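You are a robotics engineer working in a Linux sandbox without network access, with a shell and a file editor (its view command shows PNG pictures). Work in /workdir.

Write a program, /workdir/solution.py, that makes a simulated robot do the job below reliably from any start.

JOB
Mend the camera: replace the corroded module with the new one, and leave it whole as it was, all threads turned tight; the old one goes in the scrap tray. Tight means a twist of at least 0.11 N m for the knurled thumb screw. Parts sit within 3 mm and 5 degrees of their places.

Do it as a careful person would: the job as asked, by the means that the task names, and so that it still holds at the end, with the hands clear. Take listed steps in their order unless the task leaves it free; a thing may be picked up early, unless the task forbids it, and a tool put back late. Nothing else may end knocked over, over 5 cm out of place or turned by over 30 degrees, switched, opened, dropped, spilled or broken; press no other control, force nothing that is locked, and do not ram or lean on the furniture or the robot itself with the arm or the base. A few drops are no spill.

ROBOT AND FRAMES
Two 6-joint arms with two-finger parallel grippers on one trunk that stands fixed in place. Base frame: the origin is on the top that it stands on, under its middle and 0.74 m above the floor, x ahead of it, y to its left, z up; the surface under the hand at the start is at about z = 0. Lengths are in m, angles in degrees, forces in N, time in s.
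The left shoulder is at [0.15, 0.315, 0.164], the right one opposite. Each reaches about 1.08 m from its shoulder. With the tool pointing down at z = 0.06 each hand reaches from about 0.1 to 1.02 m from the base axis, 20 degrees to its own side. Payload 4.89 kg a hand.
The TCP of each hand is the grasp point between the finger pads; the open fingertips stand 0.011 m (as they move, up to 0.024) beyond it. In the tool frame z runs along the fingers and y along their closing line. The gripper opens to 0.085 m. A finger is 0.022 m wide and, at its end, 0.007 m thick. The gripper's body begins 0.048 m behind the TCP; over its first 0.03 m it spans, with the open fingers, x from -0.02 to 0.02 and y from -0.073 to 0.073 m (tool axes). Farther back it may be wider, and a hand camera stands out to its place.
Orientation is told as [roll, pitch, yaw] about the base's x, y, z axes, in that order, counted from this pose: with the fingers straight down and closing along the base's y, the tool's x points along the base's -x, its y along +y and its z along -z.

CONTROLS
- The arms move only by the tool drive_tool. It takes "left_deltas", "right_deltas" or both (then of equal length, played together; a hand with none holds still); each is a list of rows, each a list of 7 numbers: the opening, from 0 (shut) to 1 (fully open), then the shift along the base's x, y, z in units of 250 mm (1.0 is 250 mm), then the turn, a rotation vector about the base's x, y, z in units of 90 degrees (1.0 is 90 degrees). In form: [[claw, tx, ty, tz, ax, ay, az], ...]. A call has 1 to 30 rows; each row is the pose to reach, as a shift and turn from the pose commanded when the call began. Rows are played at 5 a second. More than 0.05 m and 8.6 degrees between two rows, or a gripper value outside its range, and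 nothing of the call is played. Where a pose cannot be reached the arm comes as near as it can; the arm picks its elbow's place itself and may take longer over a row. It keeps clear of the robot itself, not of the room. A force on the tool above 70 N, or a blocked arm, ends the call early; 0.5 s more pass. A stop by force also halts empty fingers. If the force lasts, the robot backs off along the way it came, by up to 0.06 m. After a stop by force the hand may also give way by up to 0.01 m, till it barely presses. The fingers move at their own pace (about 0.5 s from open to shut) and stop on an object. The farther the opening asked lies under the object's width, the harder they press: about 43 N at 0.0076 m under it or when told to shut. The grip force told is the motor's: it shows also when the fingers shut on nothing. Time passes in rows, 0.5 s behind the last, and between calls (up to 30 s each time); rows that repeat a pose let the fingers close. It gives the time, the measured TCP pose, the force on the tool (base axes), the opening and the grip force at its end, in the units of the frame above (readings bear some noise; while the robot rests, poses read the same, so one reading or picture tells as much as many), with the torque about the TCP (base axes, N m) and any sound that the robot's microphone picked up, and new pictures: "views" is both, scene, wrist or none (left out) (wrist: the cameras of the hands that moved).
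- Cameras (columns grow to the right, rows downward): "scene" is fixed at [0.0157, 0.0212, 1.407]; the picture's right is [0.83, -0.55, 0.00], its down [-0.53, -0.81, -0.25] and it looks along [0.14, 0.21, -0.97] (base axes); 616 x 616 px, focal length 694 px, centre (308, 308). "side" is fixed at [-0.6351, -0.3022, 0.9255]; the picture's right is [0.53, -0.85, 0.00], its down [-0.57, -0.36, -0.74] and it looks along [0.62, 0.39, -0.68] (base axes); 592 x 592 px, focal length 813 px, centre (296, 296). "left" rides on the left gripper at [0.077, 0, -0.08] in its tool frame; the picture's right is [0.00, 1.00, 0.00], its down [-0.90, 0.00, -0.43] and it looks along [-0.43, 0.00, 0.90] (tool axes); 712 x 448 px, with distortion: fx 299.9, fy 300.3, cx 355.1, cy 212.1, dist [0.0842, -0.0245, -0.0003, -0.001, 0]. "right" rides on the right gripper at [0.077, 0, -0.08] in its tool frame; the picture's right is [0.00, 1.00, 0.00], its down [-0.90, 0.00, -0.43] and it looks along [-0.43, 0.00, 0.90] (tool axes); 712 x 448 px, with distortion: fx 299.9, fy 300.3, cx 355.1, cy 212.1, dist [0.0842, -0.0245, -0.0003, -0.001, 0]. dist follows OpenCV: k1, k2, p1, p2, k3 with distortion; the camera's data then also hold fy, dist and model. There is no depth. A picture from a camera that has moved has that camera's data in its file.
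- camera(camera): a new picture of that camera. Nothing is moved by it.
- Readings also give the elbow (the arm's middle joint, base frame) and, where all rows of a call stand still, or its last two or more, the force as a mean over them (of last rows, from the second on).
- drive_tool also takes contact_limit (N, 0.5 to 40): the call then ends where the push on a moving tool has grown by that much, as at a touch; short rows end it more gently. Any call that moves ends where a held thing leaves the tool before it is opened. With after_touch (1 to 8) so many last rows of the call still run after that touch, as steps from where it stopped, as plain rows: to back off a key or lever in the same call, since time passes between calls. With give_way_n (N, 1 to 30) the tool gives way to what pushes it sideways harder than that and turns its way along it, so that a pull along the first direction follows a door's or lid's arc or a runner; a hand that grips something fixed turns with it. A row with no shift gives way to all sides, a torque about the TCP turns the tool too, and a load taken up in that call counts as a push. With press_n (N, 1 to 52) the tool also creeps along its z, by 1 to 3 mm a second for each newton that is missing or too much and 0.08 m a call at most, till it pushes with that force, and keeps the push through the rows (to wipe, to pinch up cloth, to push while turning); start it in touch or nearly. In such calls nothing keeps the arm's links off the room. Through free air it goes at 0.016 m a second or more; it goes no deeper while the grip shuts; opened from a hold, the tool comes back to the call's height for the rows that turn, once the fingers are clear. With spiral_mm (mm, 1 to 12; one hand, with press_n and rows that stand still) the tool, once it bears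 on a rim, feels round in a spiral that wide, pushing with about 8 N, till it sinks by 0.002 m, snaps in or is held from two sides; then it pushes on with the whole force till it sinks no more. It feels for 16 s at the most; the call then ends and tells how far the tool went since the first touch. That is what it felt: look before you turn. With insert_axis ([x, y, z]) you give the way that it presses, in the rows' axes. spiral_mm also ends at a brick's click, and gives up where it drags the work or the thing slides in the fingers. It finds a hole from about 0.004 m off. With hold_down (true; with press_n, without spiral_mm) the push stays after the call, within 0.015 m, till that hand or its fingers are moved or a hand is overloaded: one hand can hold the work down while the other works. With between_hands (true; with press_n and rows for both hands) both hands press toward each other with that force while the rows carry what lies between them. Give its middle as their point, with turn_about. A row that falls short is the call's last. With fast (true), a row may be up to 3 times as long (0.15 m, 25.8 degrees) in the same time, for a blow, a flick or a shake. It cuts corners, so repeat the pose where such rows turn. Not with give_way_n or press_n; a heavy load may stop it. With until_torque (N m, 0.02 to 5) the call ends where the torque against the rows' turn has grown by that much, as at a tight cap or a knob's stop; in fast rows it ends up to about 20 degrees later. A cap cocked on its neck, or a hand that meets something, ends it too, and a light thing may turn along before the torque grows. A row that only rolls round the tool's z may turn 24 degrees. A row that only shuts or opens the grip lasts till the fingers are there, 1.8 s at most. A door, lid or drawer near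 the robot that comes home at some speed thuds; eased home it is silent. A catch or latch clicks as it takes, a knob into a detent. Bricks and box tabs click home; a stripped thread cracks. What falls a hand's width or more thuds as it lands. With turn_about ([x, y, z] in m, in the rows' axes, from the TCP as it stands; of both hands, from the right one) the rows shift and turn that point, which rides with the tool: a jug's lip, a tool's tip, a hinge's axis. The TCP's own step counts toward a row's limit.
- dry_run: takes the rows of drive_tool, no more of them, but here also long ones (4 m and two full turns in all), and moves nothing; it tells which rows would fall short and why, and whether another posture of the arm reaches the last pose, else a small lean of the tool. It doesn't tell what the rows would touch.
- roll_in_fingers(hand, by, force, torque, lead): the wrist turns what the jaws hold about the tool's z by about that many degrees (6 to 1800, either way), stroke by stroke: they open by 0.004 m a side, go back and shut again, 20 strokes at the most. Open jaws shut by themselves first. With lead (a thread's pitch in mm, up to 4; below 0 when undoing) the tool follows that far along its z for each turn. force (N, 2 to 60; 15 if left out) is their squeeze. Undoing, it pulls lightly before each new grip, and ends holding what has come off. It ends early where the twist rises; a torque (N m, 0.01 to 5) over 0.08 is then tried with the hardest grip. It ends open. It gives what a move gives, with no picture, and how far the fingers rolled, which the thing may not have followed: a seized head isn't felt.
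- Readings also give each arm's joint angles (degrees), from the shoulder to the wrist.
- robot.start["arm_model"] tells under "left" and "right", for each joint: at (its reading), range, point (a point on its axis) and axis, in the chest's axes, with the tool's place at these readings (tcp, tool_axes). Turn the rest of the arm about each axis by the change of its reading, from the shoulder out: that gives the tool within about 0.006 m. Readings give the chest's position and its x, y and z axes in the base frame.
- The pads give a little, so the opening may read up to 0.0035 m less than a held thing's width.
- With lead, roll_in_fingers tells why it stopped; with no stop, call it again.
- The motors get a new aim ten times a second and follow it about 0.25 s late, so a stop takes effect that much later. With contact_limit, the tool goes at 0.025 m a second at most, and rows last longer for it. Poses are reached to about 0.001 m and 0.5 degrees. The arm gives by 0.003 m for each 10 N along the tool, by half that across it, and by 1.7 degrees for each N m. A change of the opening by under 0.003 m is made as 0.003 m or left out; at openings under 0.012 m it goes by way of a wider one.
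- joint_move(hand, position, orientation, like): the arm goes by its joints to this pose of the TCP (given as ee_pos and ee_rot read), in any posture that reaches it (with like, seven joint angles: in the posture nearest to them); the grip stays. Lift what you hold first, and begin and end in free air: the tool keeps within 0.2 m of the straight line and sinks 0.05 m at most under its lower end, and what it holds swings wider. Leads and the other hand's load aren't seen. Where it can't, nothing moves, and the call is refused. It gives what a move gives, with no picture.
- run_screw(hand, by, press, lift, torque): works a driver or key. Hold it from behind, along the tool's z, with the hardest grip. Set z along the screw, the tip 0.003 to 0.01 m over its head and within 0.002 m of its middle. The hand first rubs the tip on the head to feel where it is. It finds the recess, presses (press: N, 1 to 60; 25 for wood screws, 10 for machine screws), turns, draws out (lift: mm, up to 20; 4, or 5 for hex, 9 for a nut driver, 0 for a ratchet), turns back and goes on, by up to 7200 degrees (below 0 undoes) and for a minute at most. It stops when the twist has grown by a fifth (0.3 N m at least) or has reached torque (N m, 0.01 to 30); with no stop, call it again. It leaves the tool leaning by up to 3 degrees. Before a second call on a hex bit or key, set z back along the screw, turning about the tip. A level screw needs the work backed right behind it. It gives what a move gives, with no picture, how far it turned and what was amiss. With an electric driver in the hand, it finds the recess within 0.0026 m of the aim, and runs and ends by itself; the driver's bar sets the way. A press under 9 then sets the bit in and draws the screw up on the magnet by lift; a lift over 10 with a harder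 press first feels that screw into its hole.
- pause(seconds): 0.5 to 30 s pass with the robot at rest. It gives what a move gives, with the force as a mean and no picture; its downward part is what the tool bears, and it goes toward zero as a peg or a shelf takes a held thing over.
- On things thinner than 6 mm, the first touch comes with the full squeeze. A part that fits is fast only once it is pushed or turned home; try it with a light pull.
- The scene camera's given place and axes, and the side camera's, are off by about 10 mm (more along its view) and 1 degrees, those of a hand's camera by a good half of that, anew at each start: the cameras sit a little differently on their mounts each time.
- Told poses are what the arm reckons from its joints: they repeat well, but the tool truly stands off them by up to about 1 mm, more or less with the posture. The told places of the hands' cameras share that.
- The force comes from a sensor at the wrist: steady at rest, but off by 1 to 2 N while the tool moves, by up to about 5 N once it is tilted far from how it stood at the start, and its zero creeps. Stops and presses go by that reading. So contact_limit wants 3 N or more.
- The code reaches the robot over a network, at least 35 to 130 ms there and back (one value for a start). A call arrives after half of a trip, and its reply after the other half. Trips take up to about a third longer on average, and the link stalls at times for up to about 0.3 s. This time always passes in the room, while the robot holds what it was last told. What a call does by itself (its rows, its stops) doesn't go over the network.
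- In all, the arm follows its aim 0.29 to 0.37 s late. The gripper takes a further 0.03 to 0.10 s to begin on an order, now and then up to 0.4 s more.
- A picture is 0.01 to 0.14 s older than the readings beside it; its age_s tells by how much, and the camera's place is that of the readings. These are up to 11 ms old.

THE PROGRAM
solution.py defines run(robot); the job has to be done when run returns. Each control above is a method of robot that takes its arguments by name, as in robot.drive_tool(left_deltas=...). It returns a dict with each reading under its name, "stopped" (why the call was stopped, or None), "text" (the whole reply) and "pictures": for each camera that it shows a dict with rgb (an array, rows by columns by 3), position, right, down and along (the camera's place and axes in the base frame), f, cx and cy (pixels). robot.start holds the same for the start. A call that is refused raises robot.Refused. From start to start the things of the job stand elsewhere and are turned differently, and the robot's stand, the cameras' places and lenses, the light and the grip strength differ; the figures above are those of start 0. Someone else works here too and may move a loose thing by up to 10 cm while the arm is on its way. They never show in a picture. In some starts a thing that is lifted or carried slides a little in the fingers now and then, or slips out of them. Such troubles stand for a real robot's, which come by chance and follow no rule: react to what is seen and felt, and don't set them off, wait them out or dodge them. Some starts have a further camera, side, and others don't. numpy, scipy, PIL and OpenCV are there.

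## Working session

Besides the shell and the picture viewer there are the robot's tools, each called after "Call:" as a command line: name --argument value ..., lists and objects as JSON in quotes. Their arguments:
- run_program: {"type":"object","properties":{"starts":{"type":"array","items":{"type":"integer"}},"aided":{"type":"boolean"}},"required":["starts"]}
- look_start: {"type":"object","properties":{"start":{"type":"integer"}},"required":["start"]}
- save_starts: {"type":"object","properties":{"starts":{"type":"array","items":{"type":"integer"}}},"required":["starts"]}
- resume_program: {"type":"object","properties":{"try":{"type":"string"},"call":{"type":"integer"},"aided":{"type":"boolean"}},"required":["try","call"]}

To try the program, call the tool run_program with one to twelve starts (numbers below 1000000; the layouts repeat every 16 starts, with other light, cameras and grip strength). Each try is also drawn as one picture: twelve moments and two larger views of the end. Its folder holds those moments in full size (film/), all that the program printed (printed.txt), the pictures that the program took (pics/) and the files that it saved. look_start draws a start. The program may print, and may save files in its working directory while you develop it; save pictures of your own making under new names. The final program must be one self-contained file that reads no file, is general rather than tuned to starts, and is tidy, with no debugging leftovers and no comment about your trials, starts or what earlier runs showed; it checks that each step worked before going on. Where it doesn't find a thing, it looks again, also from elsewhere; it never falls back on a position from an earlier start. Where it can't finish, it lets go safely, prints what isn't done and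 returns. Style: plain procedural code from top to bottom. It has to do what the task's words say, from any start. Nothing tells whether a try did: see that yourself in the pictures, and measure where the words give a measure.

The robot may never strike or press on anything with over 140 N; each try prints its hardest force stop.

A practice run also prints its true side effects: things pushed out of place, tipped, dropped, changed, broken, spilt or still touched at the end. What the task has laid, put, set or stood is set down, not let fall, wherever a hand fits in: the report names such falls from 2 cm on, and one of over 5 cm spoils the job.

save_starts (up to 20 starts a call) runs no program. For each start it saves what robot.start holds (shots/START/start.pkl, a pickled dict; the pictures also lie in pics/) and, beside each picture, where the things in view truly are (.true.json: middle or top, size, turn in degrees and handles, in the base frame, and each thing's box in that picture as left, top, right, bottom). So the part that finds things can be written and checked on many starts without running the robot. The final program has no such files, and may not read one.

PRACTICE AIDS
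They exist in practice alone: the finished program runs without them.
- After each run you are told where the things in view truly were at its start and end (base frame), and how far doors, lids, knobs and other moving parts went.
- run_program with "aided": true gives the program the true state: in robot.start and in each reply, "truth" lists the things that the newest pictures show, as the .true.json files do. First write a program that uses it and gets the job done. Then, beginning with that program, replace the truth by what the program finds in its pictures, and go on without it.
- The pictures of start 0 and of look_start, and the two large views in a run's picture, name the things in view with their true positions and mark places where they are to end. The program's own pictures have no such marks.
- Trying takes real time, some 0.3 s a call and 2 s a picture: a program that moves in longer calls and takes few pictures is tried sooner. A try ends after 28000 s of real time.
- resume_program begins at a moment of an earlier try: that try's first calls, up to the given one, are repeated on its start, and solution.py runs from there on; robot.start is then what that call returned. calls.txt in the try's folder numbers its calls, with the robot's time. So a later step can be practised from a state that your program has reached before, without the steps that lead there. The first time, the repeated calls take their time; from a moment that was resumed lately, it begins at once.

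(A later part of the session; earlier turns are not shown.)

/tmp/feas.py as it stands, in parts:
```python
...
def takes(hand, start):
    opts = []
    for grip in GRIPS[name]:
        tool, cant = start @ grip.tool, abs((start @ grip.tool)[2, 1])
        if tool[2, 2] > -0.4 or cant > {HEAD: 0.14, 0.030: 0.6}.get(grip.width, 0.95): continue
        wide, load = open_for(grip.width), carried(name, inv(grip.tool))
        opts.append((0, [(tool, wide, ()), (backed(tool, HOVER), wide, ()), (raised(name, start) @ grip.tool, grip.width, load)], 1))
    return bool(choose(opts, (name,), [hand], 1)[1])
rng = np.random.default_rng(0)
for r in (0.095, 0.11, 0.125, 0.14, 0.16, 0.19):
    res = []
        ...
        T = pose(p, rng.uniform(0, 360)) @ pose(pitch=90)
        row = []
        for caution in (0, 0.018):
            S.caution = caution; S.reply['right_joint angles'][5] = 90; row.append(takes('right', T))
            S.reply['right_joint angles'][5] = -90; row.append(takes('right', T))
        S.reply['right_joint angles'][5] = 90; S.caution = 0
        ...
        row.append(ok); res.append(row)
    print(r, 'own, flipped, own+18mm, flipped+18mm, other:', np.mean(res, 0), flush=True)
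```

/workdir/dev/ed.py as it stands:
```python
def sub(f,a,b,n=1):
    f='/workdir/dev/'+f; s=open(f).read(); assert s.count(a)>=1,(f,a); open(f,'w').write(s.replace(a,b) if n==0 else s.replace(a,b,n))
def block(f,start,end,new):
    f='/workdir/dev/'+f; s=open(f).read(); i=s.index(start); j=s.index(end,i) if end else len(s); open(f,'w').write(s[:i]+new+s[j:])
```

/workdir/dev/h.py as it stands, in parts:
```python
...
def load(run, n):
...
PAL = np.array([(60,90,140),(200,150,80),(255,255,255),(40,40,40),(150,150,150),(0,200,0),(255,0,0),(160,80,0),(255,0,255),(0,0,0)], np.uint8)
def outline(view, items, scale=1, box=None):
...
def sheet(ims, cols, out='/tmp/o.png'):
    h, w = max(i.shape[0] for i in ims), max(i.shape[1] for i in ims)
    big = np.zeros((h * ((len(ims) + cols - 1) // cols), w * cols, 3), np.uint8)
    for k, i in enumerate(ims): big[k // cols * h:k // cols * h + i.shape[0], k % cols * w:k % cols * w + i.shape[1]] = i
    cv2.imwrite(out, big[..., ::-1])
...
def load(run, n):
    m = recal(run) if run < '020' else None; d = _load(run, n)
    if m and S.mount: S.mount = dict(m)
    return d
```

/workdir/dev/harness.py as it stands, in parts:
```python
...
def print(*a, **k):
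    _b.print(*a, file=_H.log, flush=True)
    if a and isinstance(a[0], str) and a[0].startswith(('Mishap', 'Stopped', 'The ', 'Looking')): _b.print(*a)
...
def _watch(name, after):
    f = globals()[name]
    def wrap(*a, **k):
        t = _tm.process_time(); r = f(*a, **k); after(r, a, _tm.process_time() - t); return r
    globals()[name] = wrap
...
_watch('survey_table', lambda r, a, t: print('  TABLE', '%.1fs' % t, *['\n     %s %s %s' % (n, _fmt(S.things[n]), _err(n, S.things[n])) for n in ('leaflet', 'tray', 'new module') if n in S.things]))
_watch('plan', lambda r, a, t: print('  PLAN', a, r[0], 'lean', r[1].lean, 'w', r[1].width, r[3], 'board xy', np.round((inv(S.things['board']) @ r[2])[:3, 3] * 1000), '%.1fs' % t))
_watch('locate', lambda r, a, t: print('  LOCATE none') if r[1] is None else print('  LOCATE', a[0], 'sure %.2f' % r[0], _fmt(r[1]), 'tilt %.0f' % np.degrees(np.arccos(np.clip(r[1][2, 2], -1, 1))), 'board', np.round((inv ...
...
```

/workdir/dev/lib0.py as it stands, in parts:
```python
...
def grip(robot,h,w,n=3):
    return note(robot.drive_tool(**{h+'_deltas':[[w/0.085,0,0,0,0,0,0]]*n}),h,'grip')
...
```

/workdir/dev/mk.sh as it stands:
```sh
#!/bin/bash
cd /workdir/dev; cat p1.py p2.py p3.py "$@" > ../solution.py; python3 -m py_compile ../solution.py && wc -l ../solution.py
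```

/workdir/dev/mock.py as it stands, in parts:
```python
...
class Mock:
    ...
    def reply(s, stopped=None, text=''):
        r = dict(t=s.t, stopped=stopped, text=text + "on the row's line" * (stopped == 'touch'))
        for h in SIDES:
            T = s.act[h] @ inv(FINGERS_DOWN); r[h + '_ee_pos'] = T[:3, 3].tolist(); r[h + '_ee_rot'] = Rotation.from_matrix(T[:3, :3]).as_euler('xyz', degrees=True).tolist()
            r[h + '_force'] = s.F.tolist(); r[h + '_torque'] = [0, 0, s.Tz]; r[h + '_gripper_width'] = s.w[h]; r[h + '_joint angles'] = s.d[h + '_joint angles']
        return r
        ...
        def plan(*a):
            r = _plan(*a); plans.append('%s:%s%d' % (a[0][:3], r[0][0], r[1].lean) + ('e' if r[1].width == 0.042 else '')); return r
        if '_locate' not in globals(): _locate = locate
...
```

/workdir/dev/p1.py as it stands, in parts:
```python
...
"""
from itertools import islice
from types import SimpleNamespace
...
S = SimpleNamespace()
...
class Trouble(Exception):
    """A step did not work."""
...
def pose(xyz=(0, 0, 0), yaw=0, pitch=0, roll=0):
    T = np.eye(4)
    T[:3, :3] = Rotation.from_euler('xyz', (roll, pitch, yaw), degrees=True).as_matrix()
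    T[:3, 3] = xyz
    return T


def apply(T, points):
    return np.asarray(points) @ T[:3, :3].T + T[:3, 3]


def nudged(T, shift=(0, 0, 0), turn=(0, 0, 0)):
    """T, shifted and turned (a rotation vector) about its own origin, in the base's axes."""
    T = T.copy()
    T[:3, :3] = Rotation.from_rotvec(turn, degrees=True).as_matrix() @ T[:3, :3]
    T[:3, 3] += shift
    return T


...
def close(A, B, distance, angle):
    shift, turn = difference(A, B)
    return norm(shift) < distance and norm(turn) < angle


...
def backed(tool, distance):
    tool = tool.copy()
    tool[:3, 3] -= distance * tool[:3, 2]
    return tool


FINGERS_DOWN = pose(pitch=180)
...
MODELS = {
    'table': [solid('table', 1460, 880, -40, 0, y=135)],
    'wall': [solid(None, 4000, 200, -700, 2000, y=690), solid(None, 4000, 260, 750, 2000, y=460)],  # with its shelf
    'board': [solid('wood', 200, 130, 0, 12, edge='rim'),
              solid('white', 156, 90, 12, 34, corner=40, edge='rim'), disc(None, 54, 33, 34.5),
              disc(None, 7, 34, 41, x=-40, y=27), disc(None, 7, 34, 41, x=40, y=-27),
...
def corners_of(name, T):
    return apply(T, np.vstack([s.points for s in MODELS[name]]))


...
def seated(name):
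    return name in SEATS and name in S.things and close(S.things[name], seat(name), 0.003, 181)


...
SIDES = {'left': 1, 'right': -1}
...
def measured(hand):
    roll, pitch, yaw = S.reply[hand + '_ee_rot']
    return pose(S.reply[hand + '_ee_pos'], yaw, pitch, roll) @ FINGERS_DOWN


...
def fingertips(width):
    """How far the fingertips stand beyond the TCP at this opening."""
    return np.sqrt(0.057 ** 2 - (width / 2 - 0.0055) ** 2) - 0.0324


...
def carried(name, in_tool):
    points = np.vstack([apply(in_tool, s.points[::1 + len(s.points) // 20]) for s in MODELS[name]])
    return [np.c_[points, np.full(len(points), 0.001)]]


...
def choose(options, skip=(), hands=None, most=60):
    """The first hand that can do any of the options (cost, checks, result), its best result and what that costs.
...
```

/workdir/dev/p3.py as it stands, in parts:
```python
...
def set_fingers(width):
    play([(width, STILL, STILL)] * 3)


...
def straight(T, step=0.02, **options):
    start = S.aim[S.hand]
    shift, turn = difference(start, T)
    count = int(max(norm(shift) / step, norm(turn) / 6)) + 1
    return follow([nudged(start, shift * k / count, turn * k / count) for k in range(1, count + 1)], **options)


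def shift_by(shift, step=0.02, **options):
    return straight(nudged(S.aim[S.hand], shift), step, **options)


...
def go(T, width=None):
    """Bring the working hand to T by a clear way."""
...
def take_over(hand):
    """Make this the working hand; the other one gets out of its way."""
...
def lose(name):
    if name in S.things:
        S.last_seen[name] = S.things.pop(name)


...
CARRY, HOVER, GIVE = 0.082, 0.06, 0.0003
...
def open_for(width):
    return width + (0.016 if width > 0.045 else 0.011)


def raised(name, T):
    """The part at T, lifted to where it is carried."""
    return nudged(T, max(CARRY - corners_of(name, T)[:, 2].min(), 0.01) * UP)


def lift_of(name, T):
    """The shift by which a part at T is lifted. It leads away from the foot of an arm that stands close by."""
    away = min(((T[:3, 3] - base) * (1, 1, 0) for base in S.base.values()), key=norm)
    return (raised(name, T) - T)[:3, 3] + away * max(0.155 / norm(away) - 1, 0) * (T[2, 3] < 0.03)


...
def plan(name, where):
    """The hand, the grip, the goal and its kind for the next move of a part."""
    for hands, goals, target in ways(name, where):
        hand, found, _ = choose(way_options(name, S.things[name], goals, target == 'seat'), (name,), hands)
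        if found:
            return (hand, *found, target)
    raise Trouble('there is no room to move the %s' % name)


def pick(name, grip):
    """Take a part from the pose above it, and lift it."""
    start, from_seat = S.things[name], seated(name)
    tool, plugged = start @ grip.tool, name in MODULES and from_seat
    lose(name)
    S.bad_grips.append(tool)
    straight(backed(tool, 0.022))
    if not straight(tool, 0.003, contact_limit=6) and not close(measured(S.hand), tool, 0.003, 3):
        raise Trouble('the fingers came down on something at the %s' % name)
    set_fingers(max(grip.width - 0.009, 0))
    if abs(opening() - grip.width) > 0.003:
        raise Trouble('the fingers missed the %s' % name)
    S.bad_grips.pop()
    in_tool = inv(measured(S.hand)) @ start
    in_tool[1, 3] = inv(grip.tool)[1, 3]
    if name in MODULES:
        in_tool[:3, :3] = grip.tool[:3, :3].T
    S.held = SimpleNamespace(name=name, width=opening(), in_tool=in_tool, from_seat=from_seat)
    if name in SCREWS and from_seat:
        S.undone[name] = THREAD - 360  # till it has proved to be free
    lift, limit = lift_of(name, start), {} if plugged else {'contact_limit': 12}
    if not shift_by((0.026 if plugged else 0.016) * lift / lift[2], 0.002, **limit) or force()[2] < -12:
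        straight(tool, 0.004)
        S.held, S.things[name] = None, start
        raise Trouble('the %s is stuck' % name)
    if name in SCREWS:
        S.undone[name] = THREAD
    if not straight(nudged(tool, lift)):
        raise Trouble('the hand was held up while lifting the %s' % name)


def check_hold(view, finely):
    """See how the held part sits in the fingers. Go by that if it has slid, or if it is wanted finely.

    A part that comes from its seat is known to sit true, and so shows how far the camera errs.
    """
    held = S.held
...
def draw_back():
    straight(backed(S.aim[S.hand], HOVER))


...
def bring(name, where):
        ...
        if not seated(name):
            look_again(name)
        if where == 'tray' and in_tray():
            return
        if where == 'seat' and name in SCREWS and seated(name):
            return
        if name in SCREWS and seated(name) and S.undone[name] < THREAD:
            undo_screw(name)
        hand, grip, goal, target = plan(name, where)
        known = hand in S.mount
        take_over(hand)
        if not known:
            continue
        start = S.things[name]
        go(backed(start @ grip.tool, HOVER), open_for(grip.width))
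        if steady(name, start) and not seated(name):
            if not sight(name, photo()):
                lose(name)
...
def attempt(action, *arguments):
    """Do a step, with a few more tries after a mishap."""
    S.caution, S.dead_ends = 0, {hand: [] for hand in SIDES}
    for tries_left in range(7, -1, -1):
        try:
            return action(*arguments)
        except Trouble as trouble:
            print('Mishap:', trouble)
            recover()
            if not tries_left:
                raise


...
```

```bash
cd /workdir && python3 - <<'EOF'
s = open('/tmp/feas.py').read()
s = s.replace("(raised(name, start) @ grip.tool, grip.width, load)], 1))", "(nudged(tool, lift_of(name, start)), grip.width, load)] + [(nudged(tool, k * lift_of(name, start)), grip.width, ()) for k in (0.2, 0.45)], 1))")
s = s.replace("(0.095, 0.11, 0.125, 0.14, 0.16, 0.19)", "(0.09, 0.095, 0.1, 0.105, 0.11, 0.118, 0.125, 0.14)").replace("(0, 0.018)", "(0, 0.004)").replace("S.reply['right_joint angles'][5] = -90; row.append(takes('right', T))", "")
s = s.replace("'own, flipped, own+18mm, flipped+18mm, other:'", "'own, own+4mm, other'")
open('/tmp/feas.py', 'w').write(s)
EOF
OMP_NUM_THREADS=1 python3 /tmp/feas.py; python3 - <<'EOF'
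import sys
sys.argv = ['x']
exec(open('/workdir/dev/h.py').read())
ims = []
for run_, n in (('037_start72', 25), ('037_start72', 27), ('037_start77', 39), ('037_start77', 41)):
    d = load(run_, n); ims.append(np.clip(d['view'].rgb, 0, 255).astype(np.uint8))
sheet(ims, 2)
EOF
```

```text
0.09 own, own+4mm, other [0.125 0.    0.275]
0.095 own, own+4mm, other [0.25 0.05 0.2 ]
0.1 own, own+4mm, other [0.45  0.325 0.475]
0.105 own, own+4mm, other [0.525 0.375 0.5  ]
0.11 own, own+4mm, other [0.75  0.425 0.425]
0.118 own, own+4mm, other [0.9   0.775 0.575]
0.125 own, own+4mm, other [1.    0.975 0.625]
0.14 own, own+4mm, other [1.  1.  0.6]
```

View /tmp/o.png

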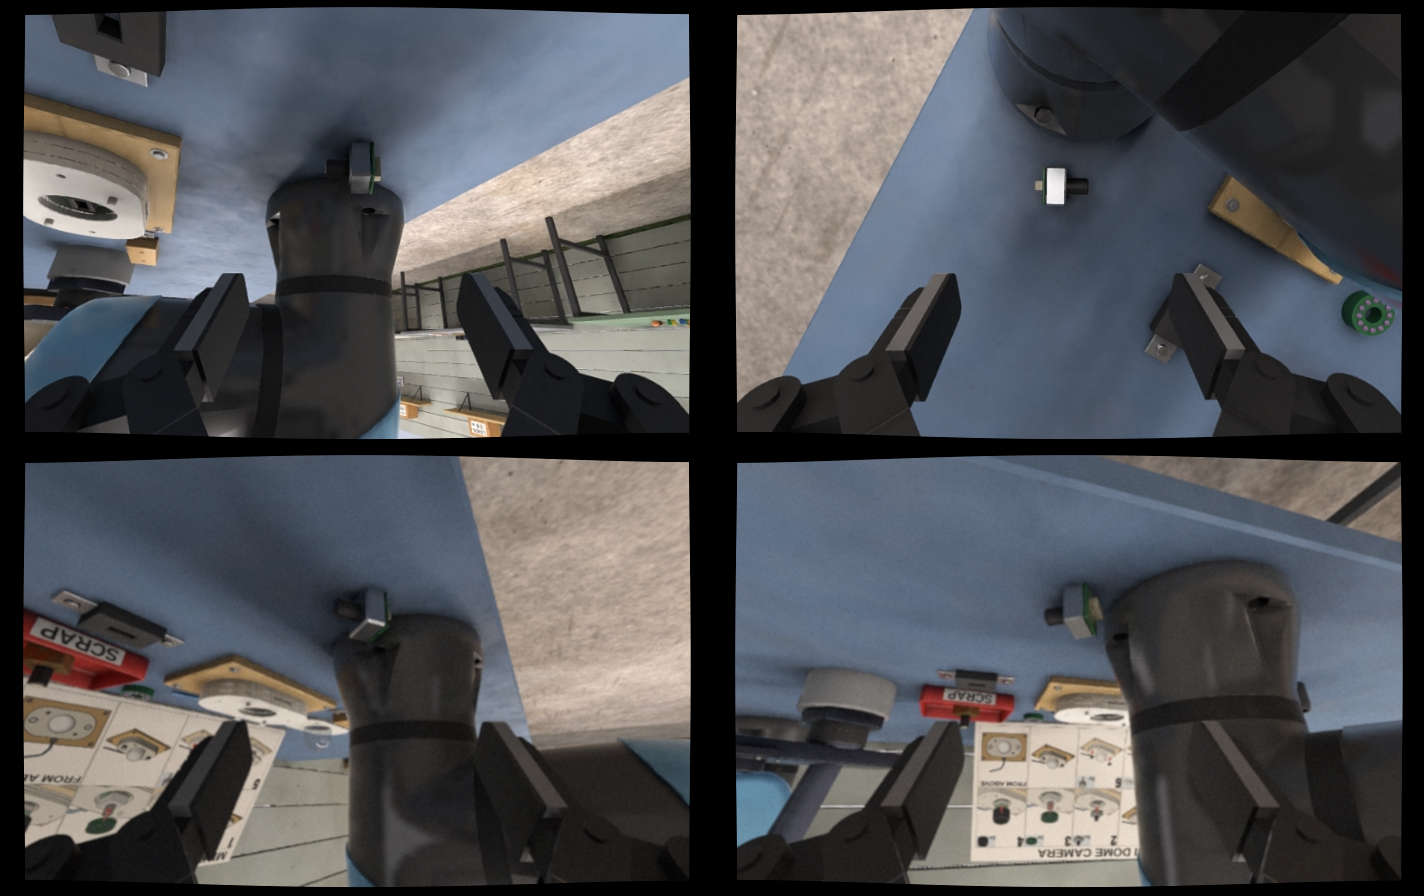

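```bash
cd /workdir && cat > /tmp/e.py <<'EOF'
exec(open('/workdir/dev/ed.py').read())
sub('p3.py', '''    """The hand, the grip, the goal and its kind for the next move of a part."""''',
 '''    """The hand, the grip, the goal and its kind for the next move of a part, or None."""''')
sub('p3.py', """            return (hand, *found, target)
    raise Trouble('there is no room to move the %s' % name)
""", '''            return (hand, *found, target)
    return None


def rake_options(name):
    """Options for pinching a part anyhow, and for drawing it a little way along the table."""
    start, options = S.things[name], []
    for yaw in range(0, 360, 15):
        corners = corners_of(name, pose(yaw=-yaw) @ start)
        (x, y, z), (_, width, _) = (corners.min(0) + corners.max(0)) / 2, np.ptp(corners, axis=0)
        draw = apply(pose(yaw=yaw), (0.05, 0, 0.003))
        for lean, short, side in product((0, 25, 45, 60), (0, 0.005, 0.01), (0, 180)) if width < 0.07 else ():
            tips = (x + short - lean / 9000, y, max(corners[:, 2].min() + 0.003 + lean / 6000, z - 0.006))
            tool = backed(pose(yaw=yaw) @ pose(tips, pitch=lean) @ pose(yaw=side) @ FINGERS_DOWN, fingertips(width))
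            wide, load = open_for(width), carried(name, inv(tool) @ start)
            checks = [(tool, wide, ()), (backed(tool, HOVER), wide, ()), (nudged(tool, draw), wide, load),
                      (backed(nudged(tool, draw), HOVER), wide, ())]
            if not any(close(tool, failed, 0.012, 20) for failed in S.bad_grips):
                options.append((150 * short, checks, (tool, wide, draw)))
    return options


def rake(name):
    """Draw a part out of a corner in which no proper grip fits."""
    hand, found, _ = choose(rake_options(name), (name,))
    if found is None or seated(name) or not S.rakes_left:
        raise Trouble('there is no room to move the %s' % name)
    tool, wide, draw = found
    S.rakes_left -= 1
    S.bad_grips.append(tool)
    take_over(hand)
    go(backed(tool, HOVER), wide)
    lose(name)
    straight(tool, 0.004, contact_limit=6)
    set_fingers(0)
    shift_by(draw, 0.004, contact_limit=10)
    S.last_seen[name] = nudged(S.last_seen[name], (measured(hand) - tool)[:3, 3])
    set_fingers(wide)
    draw_back()
''')
sub('p3.py', """        hand, grip, goal, target = plan(name, where)
""", """        move = plan(name, where)
        if move is None:
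            rake(name)
            continue
        hand, grip, goal, target = move
""")
sub('p3.py', "    S.caution, S.dead_ends = 0, {hand: [] for hand in SIDES}\n", "    S.caution, S.rakes_left, S.dead_ends = 0, 4, {hand: [] for hand in SIDES}\n")
sub('p1.py', "from itertools import islice", "from itertools import islice, product")
EOF
python3 /tmp/e.py; python3 - <<'EOF'
s = open('/workdir/dev/harness.py').read()
s = s.replace("_watch('plan', lambda r, a, t: print('  PLAN', a,", "_watch('plan', lambda r, a, t: print('  PLAN none') if r is None else print('  PLAN', a,")
open('/workdir/dev/harness.py', 'w').write(s)
s = open('/workdir/dev/mock.py').read()
s = s.replace("r = _plan(*a); plans.append(", "r = _plan(*a); plans.append('%s:RAKE' % a[0][:3] if r is None else ")
open('/workdir/dev/mock.py', 'w').write(s)
s = open('/tmp/feas.py').read()
i = s.index('        row = []'); j = s.index('    print(r,')
s = s[:i] + """        row = []; S.things[name] = T
        for caution in (0, 0.008):
            S.caution = caution; row += [takes('right', T), bool(choose(rake_options(name), (name,), ['right'], 1)[1])]
        res.append(row)
""" + s[j:].replace('own, own+4mm, other', 'grip, rake, grip+8, rake+8')
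open('/tmp/feas.py', 'w').write(s)
EOF
OMP_NUM_THREADS=1 python3 /tmp/feas.py
```

```text
0.09 grip, rake, grip+8, rake+8 [0.125 0.1   0.    0.   ]
0.095 grip, rake, grip+8, rake+8 [0.25 0.95 0.   0.  ]
0.1 grip, rake, grip+8, rake+8 [0.45  0.975 0.175 0.075]
0.105 grip, rake, grip+8, rake+8 [0.525 1.    0.3   0.875]
0.11 grip, rake, grip+8, rake+8 [0.75  1.    0.225 0.975]
0.118 grip, rake, grip+8, rake+8 [0.9   1.    0.675 1.   ]
0.125 grip, rake, grip+8, rake+8 [1.  1.  0.9 1. ]
0.14 grip, rake, grip+8, rake+8 [1.    1.    0.975 1.   ]
```

```bash
cd /workdir && cat > dev/raket.py <<'EOF'
_job0 = _job
def _job():
    steps = _job0()[:3]
    steps += [('rake', rake, 'new module'), ('look', look_again, 'new module'), ('rake', rake, 'new module'), ('look', look_again, 'new module'), ('up', bring, 'new module', 'table')]
    return steps
EOF
dev/mk.sh harness.py raket.py
```

```text
1934 ../solution.py
```

Call:
run_program --starts '[88,85,87,83]' --aided true

```text
start 88: the program ran to its end; ended at 933 s after 417 calls; force stops 0; side effects: none; picture: runs/039_start88/film.png
truly, at the start (base frame, m): infrared lamp ring middle [0.19, -0.235, 0.053], turned -45.0 degrees; lens shroud middle [0.19, -0.235, 0.046], turned -45.0 degrees; dome cover middle [0.19, -0.235, 0.062], turned -45.0 degrees; new module middle [0.162, -0.467, 0.015], turned 56.0 degrees; knurled thumb screw middle [0.146, -0.191, 0.043], turned -45.0 degrees; knurled thumb screw middle [0.233, -0.279, 0.043], turned -45.0 degrees; corroded module middle [0.19, -0.235, 0.045], turned -45.0 degrees; scrap top [0.464, -0.325, 0.004], turned -44.0 degrees; leaflet middle [0.448, 0.015, 0.133], turned -61.0 degrees; scrap tray middle [0.464, -0.325, 0.013], turned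 -44.0 degrees
truly, at the end (base frame, m): infrared lamp ring middle [0.19, -0.235, 0.053], turned -45.0 degrees; lens shroud middle [0.19, -0.235, 0.046], turned -45.0 degrees; dome cover middle [0.19, -0.235, 0.062], turned -45.0 degrees; new module middle [0.162, -0.467, 0.015], turned 56.0 degrees; knurled thumb screw middle [0.146, -0.191, 0.043], turned -45.0 degrees; knurled thumb screw middle [0.233, -0.279, 0.043], turned -45.0 degrees; corroded module middle [0.19, -0.235, 0.045], turned -45.0 degrees; scrap top [0.464, -0.325, 0.004], turned -44.0 degrees
Looking again: the camera on its board could not be made out
Looking again: the camera on its board could not be made out
Looking again: the camera on its board could not be made out
Looking again: the camera on its board could not be made out
Looking again: the camera on its board could not be made out
Looking again: the camera on its board could not be made out
Looking again: the camera on its board could not be made out
Mishap: the left arm was held up on its way
Looking again: the camera on its board could not be made out
Looking again: the camera on its board could not be made out
Looking again: the camera on its board could not be made out
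Looking again: the camera on its board could not be made out
Looking again: the camera on its board could not be made out
Looking again: the camera on its board could not be made out
Looking again: the camera on its board could not be made out
Mishap: the left arm was held up on its way
Looking again: the camera on its board could not be made out
Looking again: the camera on its board could not be made out
Mishap: the left arm was held up on its way
Looking again: the camera on its board could not be made out
Looking again: the camera on its board could not be made out
Mishap: the left arm was held up on its way
Looking again: the camera on its board could not be made out
Looking again: the camera on its board could not be made out
Mishap: the left arm was held up on its way
Looking again: the camera on its board could not be made out
Looking again: the camera on its board could not be made out
Looking again: the camera on its board could not be made out
Looking again: the camera on its board could not be made out
Looking again: the camera on its board could not be made out
Looking again: the camera on its board could not be made out
Looking again: the camera on its board could not be made out
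Mishap: the left arm was held up on its way
Looking again: the camera on its board could not be made out
Looking again: the camera on its board could not be made out
Mishap: the left arm was held up on its way
Looking again: the camera on its board could not be made out
Looking again: the camera on its board could not be made out
Mishap: the left arm was held up on its way
Stopped: the left arm was held up on its way. Not done: find the camera; find the new module; find the tray; rake; look; rake; look; up.

start 85: the program ran to its end; ended at 183 s after 73 calls; force stops 0; side effects: none; picture: runs/039_start85/film.png
truly, at the start (base frame, m): infrared lamp ring middle [0.26, -0.306, 0.053], turned -45.0 degrees; lens shroud middle [0.26, -0.306, 0.046], turned -45.0 degrees; dome cover middle [0.26, -0.306, 0.062], turned -45.0 degrees; new module middle [0.151, -0.5, 0.015], turned -62.0 degrees; knurled thumb screw middle [0.216, -0.262, 0.043], turned -45.0 degrees; knurled thumb screw middle [0.304, -0.349, 0.043], turned -45.0 degrees; corroded module middle [0.26, -0.306, 0.045], turned -45.0 degrees; scrap top [0.506, -0.405, 0.004], turned -111.0 degrees; leaflet middle [0.468, -0.042, 0.133], turned -44.0 degrees
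truly, at the end (base frame, m): infrared lamp ring middle [0.26, -0.306, 0.053], turned -45.0 degrees; lens shroud middle [0.26, -0.306, 0.046], turned -45.0 degrees; dome cover middle [0.26, -0.306, 0.062], turned -45.0 degrees; new module middle [0.263, -0.596, 0.021], turned -118.0 degrees; knurled thumb screw middle [0.216, -0.262, 0.043], turned -45.0 degrees; knurled thumb screw middle [0.304, -0.349, 0.043], turned -45.0 degrees; corroded module middle [0.26, -0.306, 0.045], turned -45.0 degrees; scrap top [0.506, -0.405, 0.004], turned -111.0 degrees; scrap tray middle [0.506, -0.405, 0.013], turned -111.0 degrees; leaflet middle [0.468, -0.042, 0.133], turned -44.0 degrees
The camera is mended.

start 87: the program ran to its end; ended at 155 s after 67 calls; force stops 0; side effects: none; picture: runs/039_start87/film.png
truly, at the start (base frame, m): infrared lamp ring middle [0.225, -0.27, 0.053], turned -45.0 degrees; lens shroud middle [0.225, -0.27, 0.046], turned -45.0 degrees; dome cover middle [0.225, -0.27, 0.062], turned -45.0 degrees; new module middle [0.175, -0.393, 0.015], turned -48.0 degrees; knurled thumb screw middle [0.181, -0.226, 0.043], turned -45.0 degrees; knurled thumb screw middle [0.269, -0.314, 0.043], turned -45.0 degrees; corroded module middle [0.225, -0.27, 0.045], turned -45.0 degrees; scrap top [0.449, -0.314, 0.004], turned -51.0 degrees; leaflet middle [0.518, -0.085, 0.133], turned -48.0 degrees; scrap tray middle [0.449, -0.314, 0.013], turned -51.0 degrees
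truly, at the end (base frame, m): infrared lamp ring middle [0.225, -0.27, 0.053], turned -45.0 degrees; lens shroud middle [0.225, -0.27, 0.046], turned -45.0 degrees; dome cover middle [0.225, -0.27, 0.062], turned -45.0 degrees; new module middle [0.295, -0.528, 0.021], turned -113.0 degrees; knurled thumb screw middle [0.181, -0.226, 0.043], turned -45.0 degrees; knurled thumb screw middle [0.269, -0.314, 0.043], turned -45.0 degrees; corroded module middle [0.225, -0.27, 0.045], turned -45.0 degrees; scrap top [0.449, -0.314, 0.004], turned -51.0 degrees; scrap tray middle [0.449, -0.314, 0.013], turned -51.0 degrees
The camera is mended.

start 83: the program ran to its end; ended at 155 s after 69 calls; force stops 0; side effects: none; picture: runs/039_start83/film.png
truly, at the start (base frame, m): infrared lamp ring middle [0.225, -0.27, 0.053], turned -45.0 degrees; lens shroud middle [0.225, -0.27, 0.046], turned -45.0 degrees; dome cover middle [0.225, -0.27, 0.062], turned -45.0 degrees; new module middle [0.185, -0.408, 0.015], turned -97.0 degrees; knurled thumb screw middle [0.181, -0.226, 0.043], turned -45.0 degrees; knurled thumb screw middle [0.269, -0.314, 0.043], turned -45.0 degrees; corroded module middle [0.225, -0.27, 0.045], turned -45.0 degrees; scrap top [0.518, -0.373, 0.004], turned -78.0 degrees; leaflet middle [0.327, -0.007, 0.133], turned -49.0 degrees; scrap tray middle [0.518, -0.373, 0.013], turned -78.0 degrees
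truly, at the end (base frame, m): infrared lamp ring middle [0.225, -0.27, 0.053], turned -45.0 degrees; lens shroud middle [0.225, -0.27, 0.046], turned -45.0 degrees; dome cover middle [0.225, -0.27, 0.062], turned -45.0 degrees; new module middle [0.308, -0.532, 0.021], turned 53.0 degrees; knurled thumb screw middle [0.181, -0.226, 0.043], turned -45.0 degrees; knurled thumb screw middle [0.269, -0.314, 0.043], turned -45.0 degrees; corroded module middle [0.225, -0.27, 0.045], turned -45.0 degrees; scrap top [0.518, -0.373, 0.004], turned -78.0 degrees; scrap tray middle [0.518, -0.373, 0.013], turned -78.0 degrees; leaflet middle [0.327, -0.007, 0.133], turned -49.0 degrees
The camera is mended.
```

```bash
cd /workdir && head -40 runs/039_start88/log.txt | cut -c1-220; grep -m3 -B2 "held up" runs/039_start88/log.txt | cut -c1-330; python3 - <<'EOF'
exec(open('/workdir/dev/h.py').read())
ims = []
for n in (1, 2, 3, 4):
    d = load('039_start88', n); v = d['view']
    ims.append(outline(v, [(MODELS['board'], S.things['board'], (255, 255, 0))]))
    ims.append(np.clip((v.suits[:8, ..., None].astype(float) * PAL[:8, None, None]).sum(0), 0, 255).astype(np.uint8))
sheet(ims[:6], 2)
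EOF
```

```text
   c1 2 l find_bench>shift_by>straight 3 [0.3849, -0.0493, 0.4096] [0.0, 0.1, 0.0] F [-0.1, 0.0, -0.4] Tz 0.01 w 0.0853 
   c2 3 r find_bench>shift_by>straight 5 [0.6527, -0.2826, 0.4104] [0.0, 0.1, 0.0] F [0.0, 1.4, -0.6] Tz 0.0 w 0.0853 
   c3 10 r survey_board>look_at>go 19 [0.4589, -0.2897, 0.3371] [-0.1, -0.2, 111.6] F [0.2, 0.9, -0.5] Tz 0.01 w 0.0853 
   c4 11 r survey_board>look_at>go 2 [0.4542, -0.2897, 0.3338] [-0.1, -0.2, 114.5] F [0.0, 0.7, 0.5] Tz 0.02 w 0.0853 
   c5 17 r survey_board>look_at>go 23 [0.1834, -0.2213, 0.372] [0.0, 0.3, 9.8] F [0.0, 1.3, -0.3] Tz 0.02 w 0.0853 
   c6 19 r survey_board>look_at>go 9 [0.1323, -0.1876, 0.3601] [0.0, 0.0, -45.3] F [0.0, 0.4, -0.3] Tz 0.0 w 0.0853 
  c7 pic v001 right ['survey_board', 'look_at']
   c8 23 r survey_board>look_at>go 16 [0.2136, -0.2637, 0.3597] [0.1, -0.2, 66.0] F [-0.6, 0.8, 0.1] Tz 0.0 w 0.0853 
   c9 25 r survey_board>look_at>go 3 [0.2179, -0.2716, 0.3595] [0.1, -0.2, 75.0] F [-0.3, 1.2, -0.5] Tz 0.0 w 0.0853 
  c10 pic v002 right ['survey_board', 'look_at']
   c11 31 r survey_board>look_at>go 27 [0.1405, -0.1922, 0.3602] [0.2, 0.0, -173.3] F [-0.1, 0.7, -0.5] Tz 0.0 w 0.0853 
   c12 32 r survey_board>look_at>go 3 [0.133, -0.1871, 0.3597] [0.2, 0.0, -164.9] F [-0.1, 1.2, -0.2] Tz -0.01 w 0.0853 
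  c13 pic v003 right ['survey_board', 'look_at']
Looking again: the camera on its board could not be made out
   c14 39 r find_bench>board_guesses>go 26 [0.3216, -0.2697, 0.3937] [0.1, 0.1, 82.6] F [-0.3, 1.3, -0.5] Tz 0.01 w 0.0853 
   c15 44 r find_bench>board_guesses>go 20 [0.41, -0.4202, 0.4105] [-0.1, 0.0, -0.1] F [0.2, 1.4, -1.1] Tz 0.0 w 0.0853 
  c16 pic v004 right ['find_bench', 'board_guesses']
  c17 pic v005 scene ['find_bench', 'board_guesses']
   c18 48 r survey_board>look_at>go 14 [0.1391, -0.1859, 0.3601] [0.0, 0.3, -44.7] F [-0.2, 0.7, -0.7] Tz 0.01 w 0.0853 
  c19 pic v006 right ['survey_board', 'look_at']
   c20 54 r survey_board>look_at>go 24 [0.2208, -0.2634, 0.3597] [0.2, -0.3, 68.0] F [-0.5, 1.0, 0.1] Tz 0.01 w 0.0853 
   c21 55 r survey_board>look_at>go 3 [0.2243, -0.2692, 0.3597] [0.0, -0.2, 74.8] F [-0.3, 0.7, -0.7] Tz 0.01 w 0.0853 
  c22 pic v007 right ['survey_board', 'look_at']
   c23 62 r survey_board>look_at>go 27 [0.1457, -0.1899, 0.3606] [0.2, 0.0, -173.1] F [0.6, 1.1, -0.4] Tz 0.01 w 0.0853 
   c24 63 r survey_board>look_at>go 3 [0.1381, -0.1857, 0.3603] [0.1, 0.0, -165.1] F [0.9, 0.7, -0.2] Tz 0.01 w 0.0853 
  c25 pic v008 right ['survey_board', 'look_at']
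Looking again: the camera on its board could not be made out
   c26 66 l find_bench>board_guesses>go 10 [0.3282, 0.195, 0.4097] [-0.1, 0.2, -40.0] F [0.4, -0.4, -0.3] Tz 0.02 w 0.0853 
  c27 pic v009 left ['find_bench', 'board_guesses']
  c28 pic v010 scene ['find_bench', 'board_guesses']
   c29 72 r survey_board>look_at>go 19 [0.1392, -0.1883, 0.3598] [-0.2, 0.2, 81.2] F [0.0, 1.0, -0.5] Tz 0.01 w 0.0853 
   c30 76 r survey_board>look_at>go 19 [0.14, -0.1928, 0.3597] [-0.3, 0.2, -33.0] F [0.1, 0.8, 0.2] Tz 0.01 w 0.0853 
   c31 78 r survey_board>look_at>go 3 [0.1401, -0.1928, 0.3596] [-0.3, 0.1, -44.8] F [0.1, 1.0, -0.6] Tz 0.01 w 0.0853 
  c32 pic v011 right ['survey_board', 'look_at']
   c33 82 r survey_board>look_at>go 16 [0.2205, -0.2695, 0.3606] [0.3, -0.2, 65.9] F [0.2, 1.1, -0.2] Tz 0.01 w 0.0853 
   c34 83 r survey_board>look_at>go 3 [0.2254, -0.277, 0.3604] [-0.2, 0.0, 75.1] F [0.2, 1.9, -0.5] Tz 0.0 w 0.0853 
  c35 pic v012 right ['survey_board', 'look_at']
   c36 90 r survey_board>look_at>go 27 [0.1475, -0.1973, 0.3602] [0.2, -0.1, -173.4] F [-0.1, 0.4, -0.3] Tz 0.01 w 0.0853 
   c37 91 r survey_board>look_at>go 3 [0.1399, -0.193, 0.3604] [0.3, -0.2, -165.0] F [-0.2, 1.1, -0.6] Tz 0.01 w 0.0853 
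  c38 pic v013 right ['survey_board', 'look_at']
Looking again: the camera on its board could not be made out
   c92 206 l find_bench>board_guesses>go 9 [-0.21, 0.1967, 0.4099] [0.2, 0.2, -140.3] F [0.3, 0.0, -0.1] Tz 0.01 w 0.0853 the left forearm leant on something, up to 43 N | stopped in row 6 (left hand): the arm was blocked
Mishap: the left arm was held up on its way
--
Looking again: the camera on its board could not be made out
   c185 408 l find_bench>board_guesses>go 10 [-0.2217, 0.1917, 0.4091] [0.5, 0.5, -141.1] F [0.5, 0.5, 0.3] Tz 0.0 w 0.0853 the left forearm leant on something, up to 52 N | stopped in row 7 (left hand): the arm was blocked
Mishap: the left arm was held up on its way
--
   c212 470 l find_bench>board_guesses>go 5 [-0.2212, 0.192, 0.51] [0.5, 0.4, -141.1] F [0.1, 0.3, 0.1] Tz 0.0 w 0.0853 
   c213 474 l find_bench>board_guesses>go 20 [0.1065, 0.0636, 0.5004] [-0.2, 0.5, -81.4] F [0.4, 0.2, 0.7] Tz 0.01 w 0.0853 the left forearm leant on something, up to 52 N | hardest press of base, trunk or arm so far: 43 N | stopped in row 13 (left hand): the arm was blocked (forearm on something outside)
Mishap: the left arm was held up on its wayTraceback (most recent call last):
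  File "<stdin>", line 5, in <module>
KeyError: 'board'
```

View /tmp/o.png

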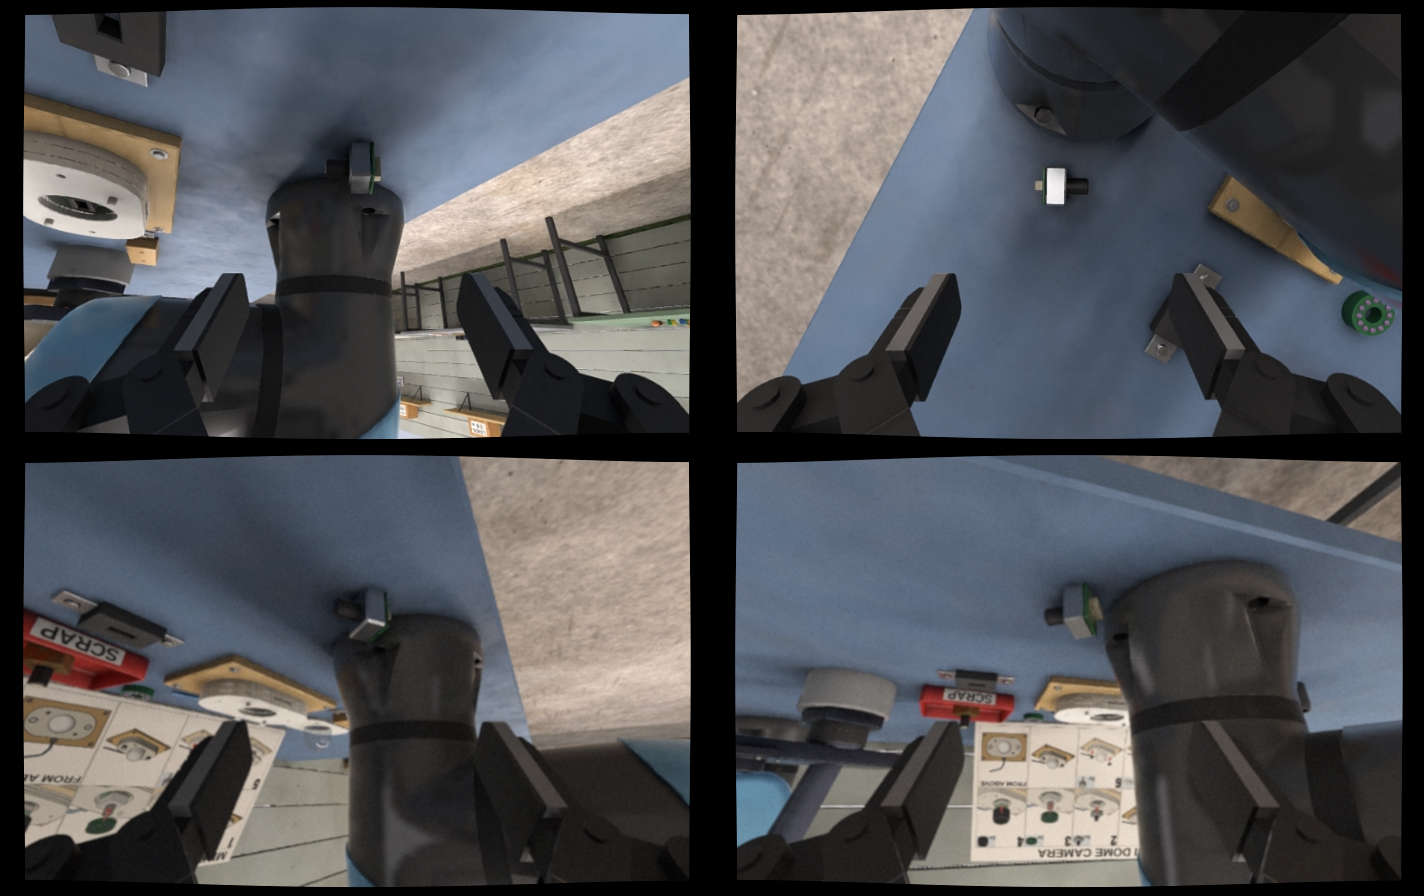

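```bash
cd /workdir; ls; ls dev; wc -l dev/p*.py; ls -d */ | head -50
```

```text
__pycache__
bak
dev
pics
runs
shots
solution.py
start0
_resume.py
ba.py
bench.py
drops.py
dry_lim.pkl
e1.py
e10.py
e2.py
e3.py
e4.py
e5.py
e6.py
e7.py
e8.py
e9.py
ed.py
h.py
harness.py
held.py
k1.py
k2.py
k3.py
kin.py
l1.py
l2.py
l3.py
l4.py
lib0.py
loc.py
log.sh
loop.py
m1.npy
m1z.npy
mk.sh
mock.py
mocks.sh
mont.py
p1.py
p2.py
p3.py
plug.py
raket.py
res.py
scr.py
shape.py
t1.py
t2.py
t3.py
t4.py
v1.py
vis.py
x1.py
x2.py
x3.py
x4.py
x5.py
  397 dev/p1.py
  334 dev/p2.py
 1111 dev/p3.py
   13 dev/plug.py
 1855 total
__pycache__/
bak/
dev/
pics/
runs/
shots/
start0/
```

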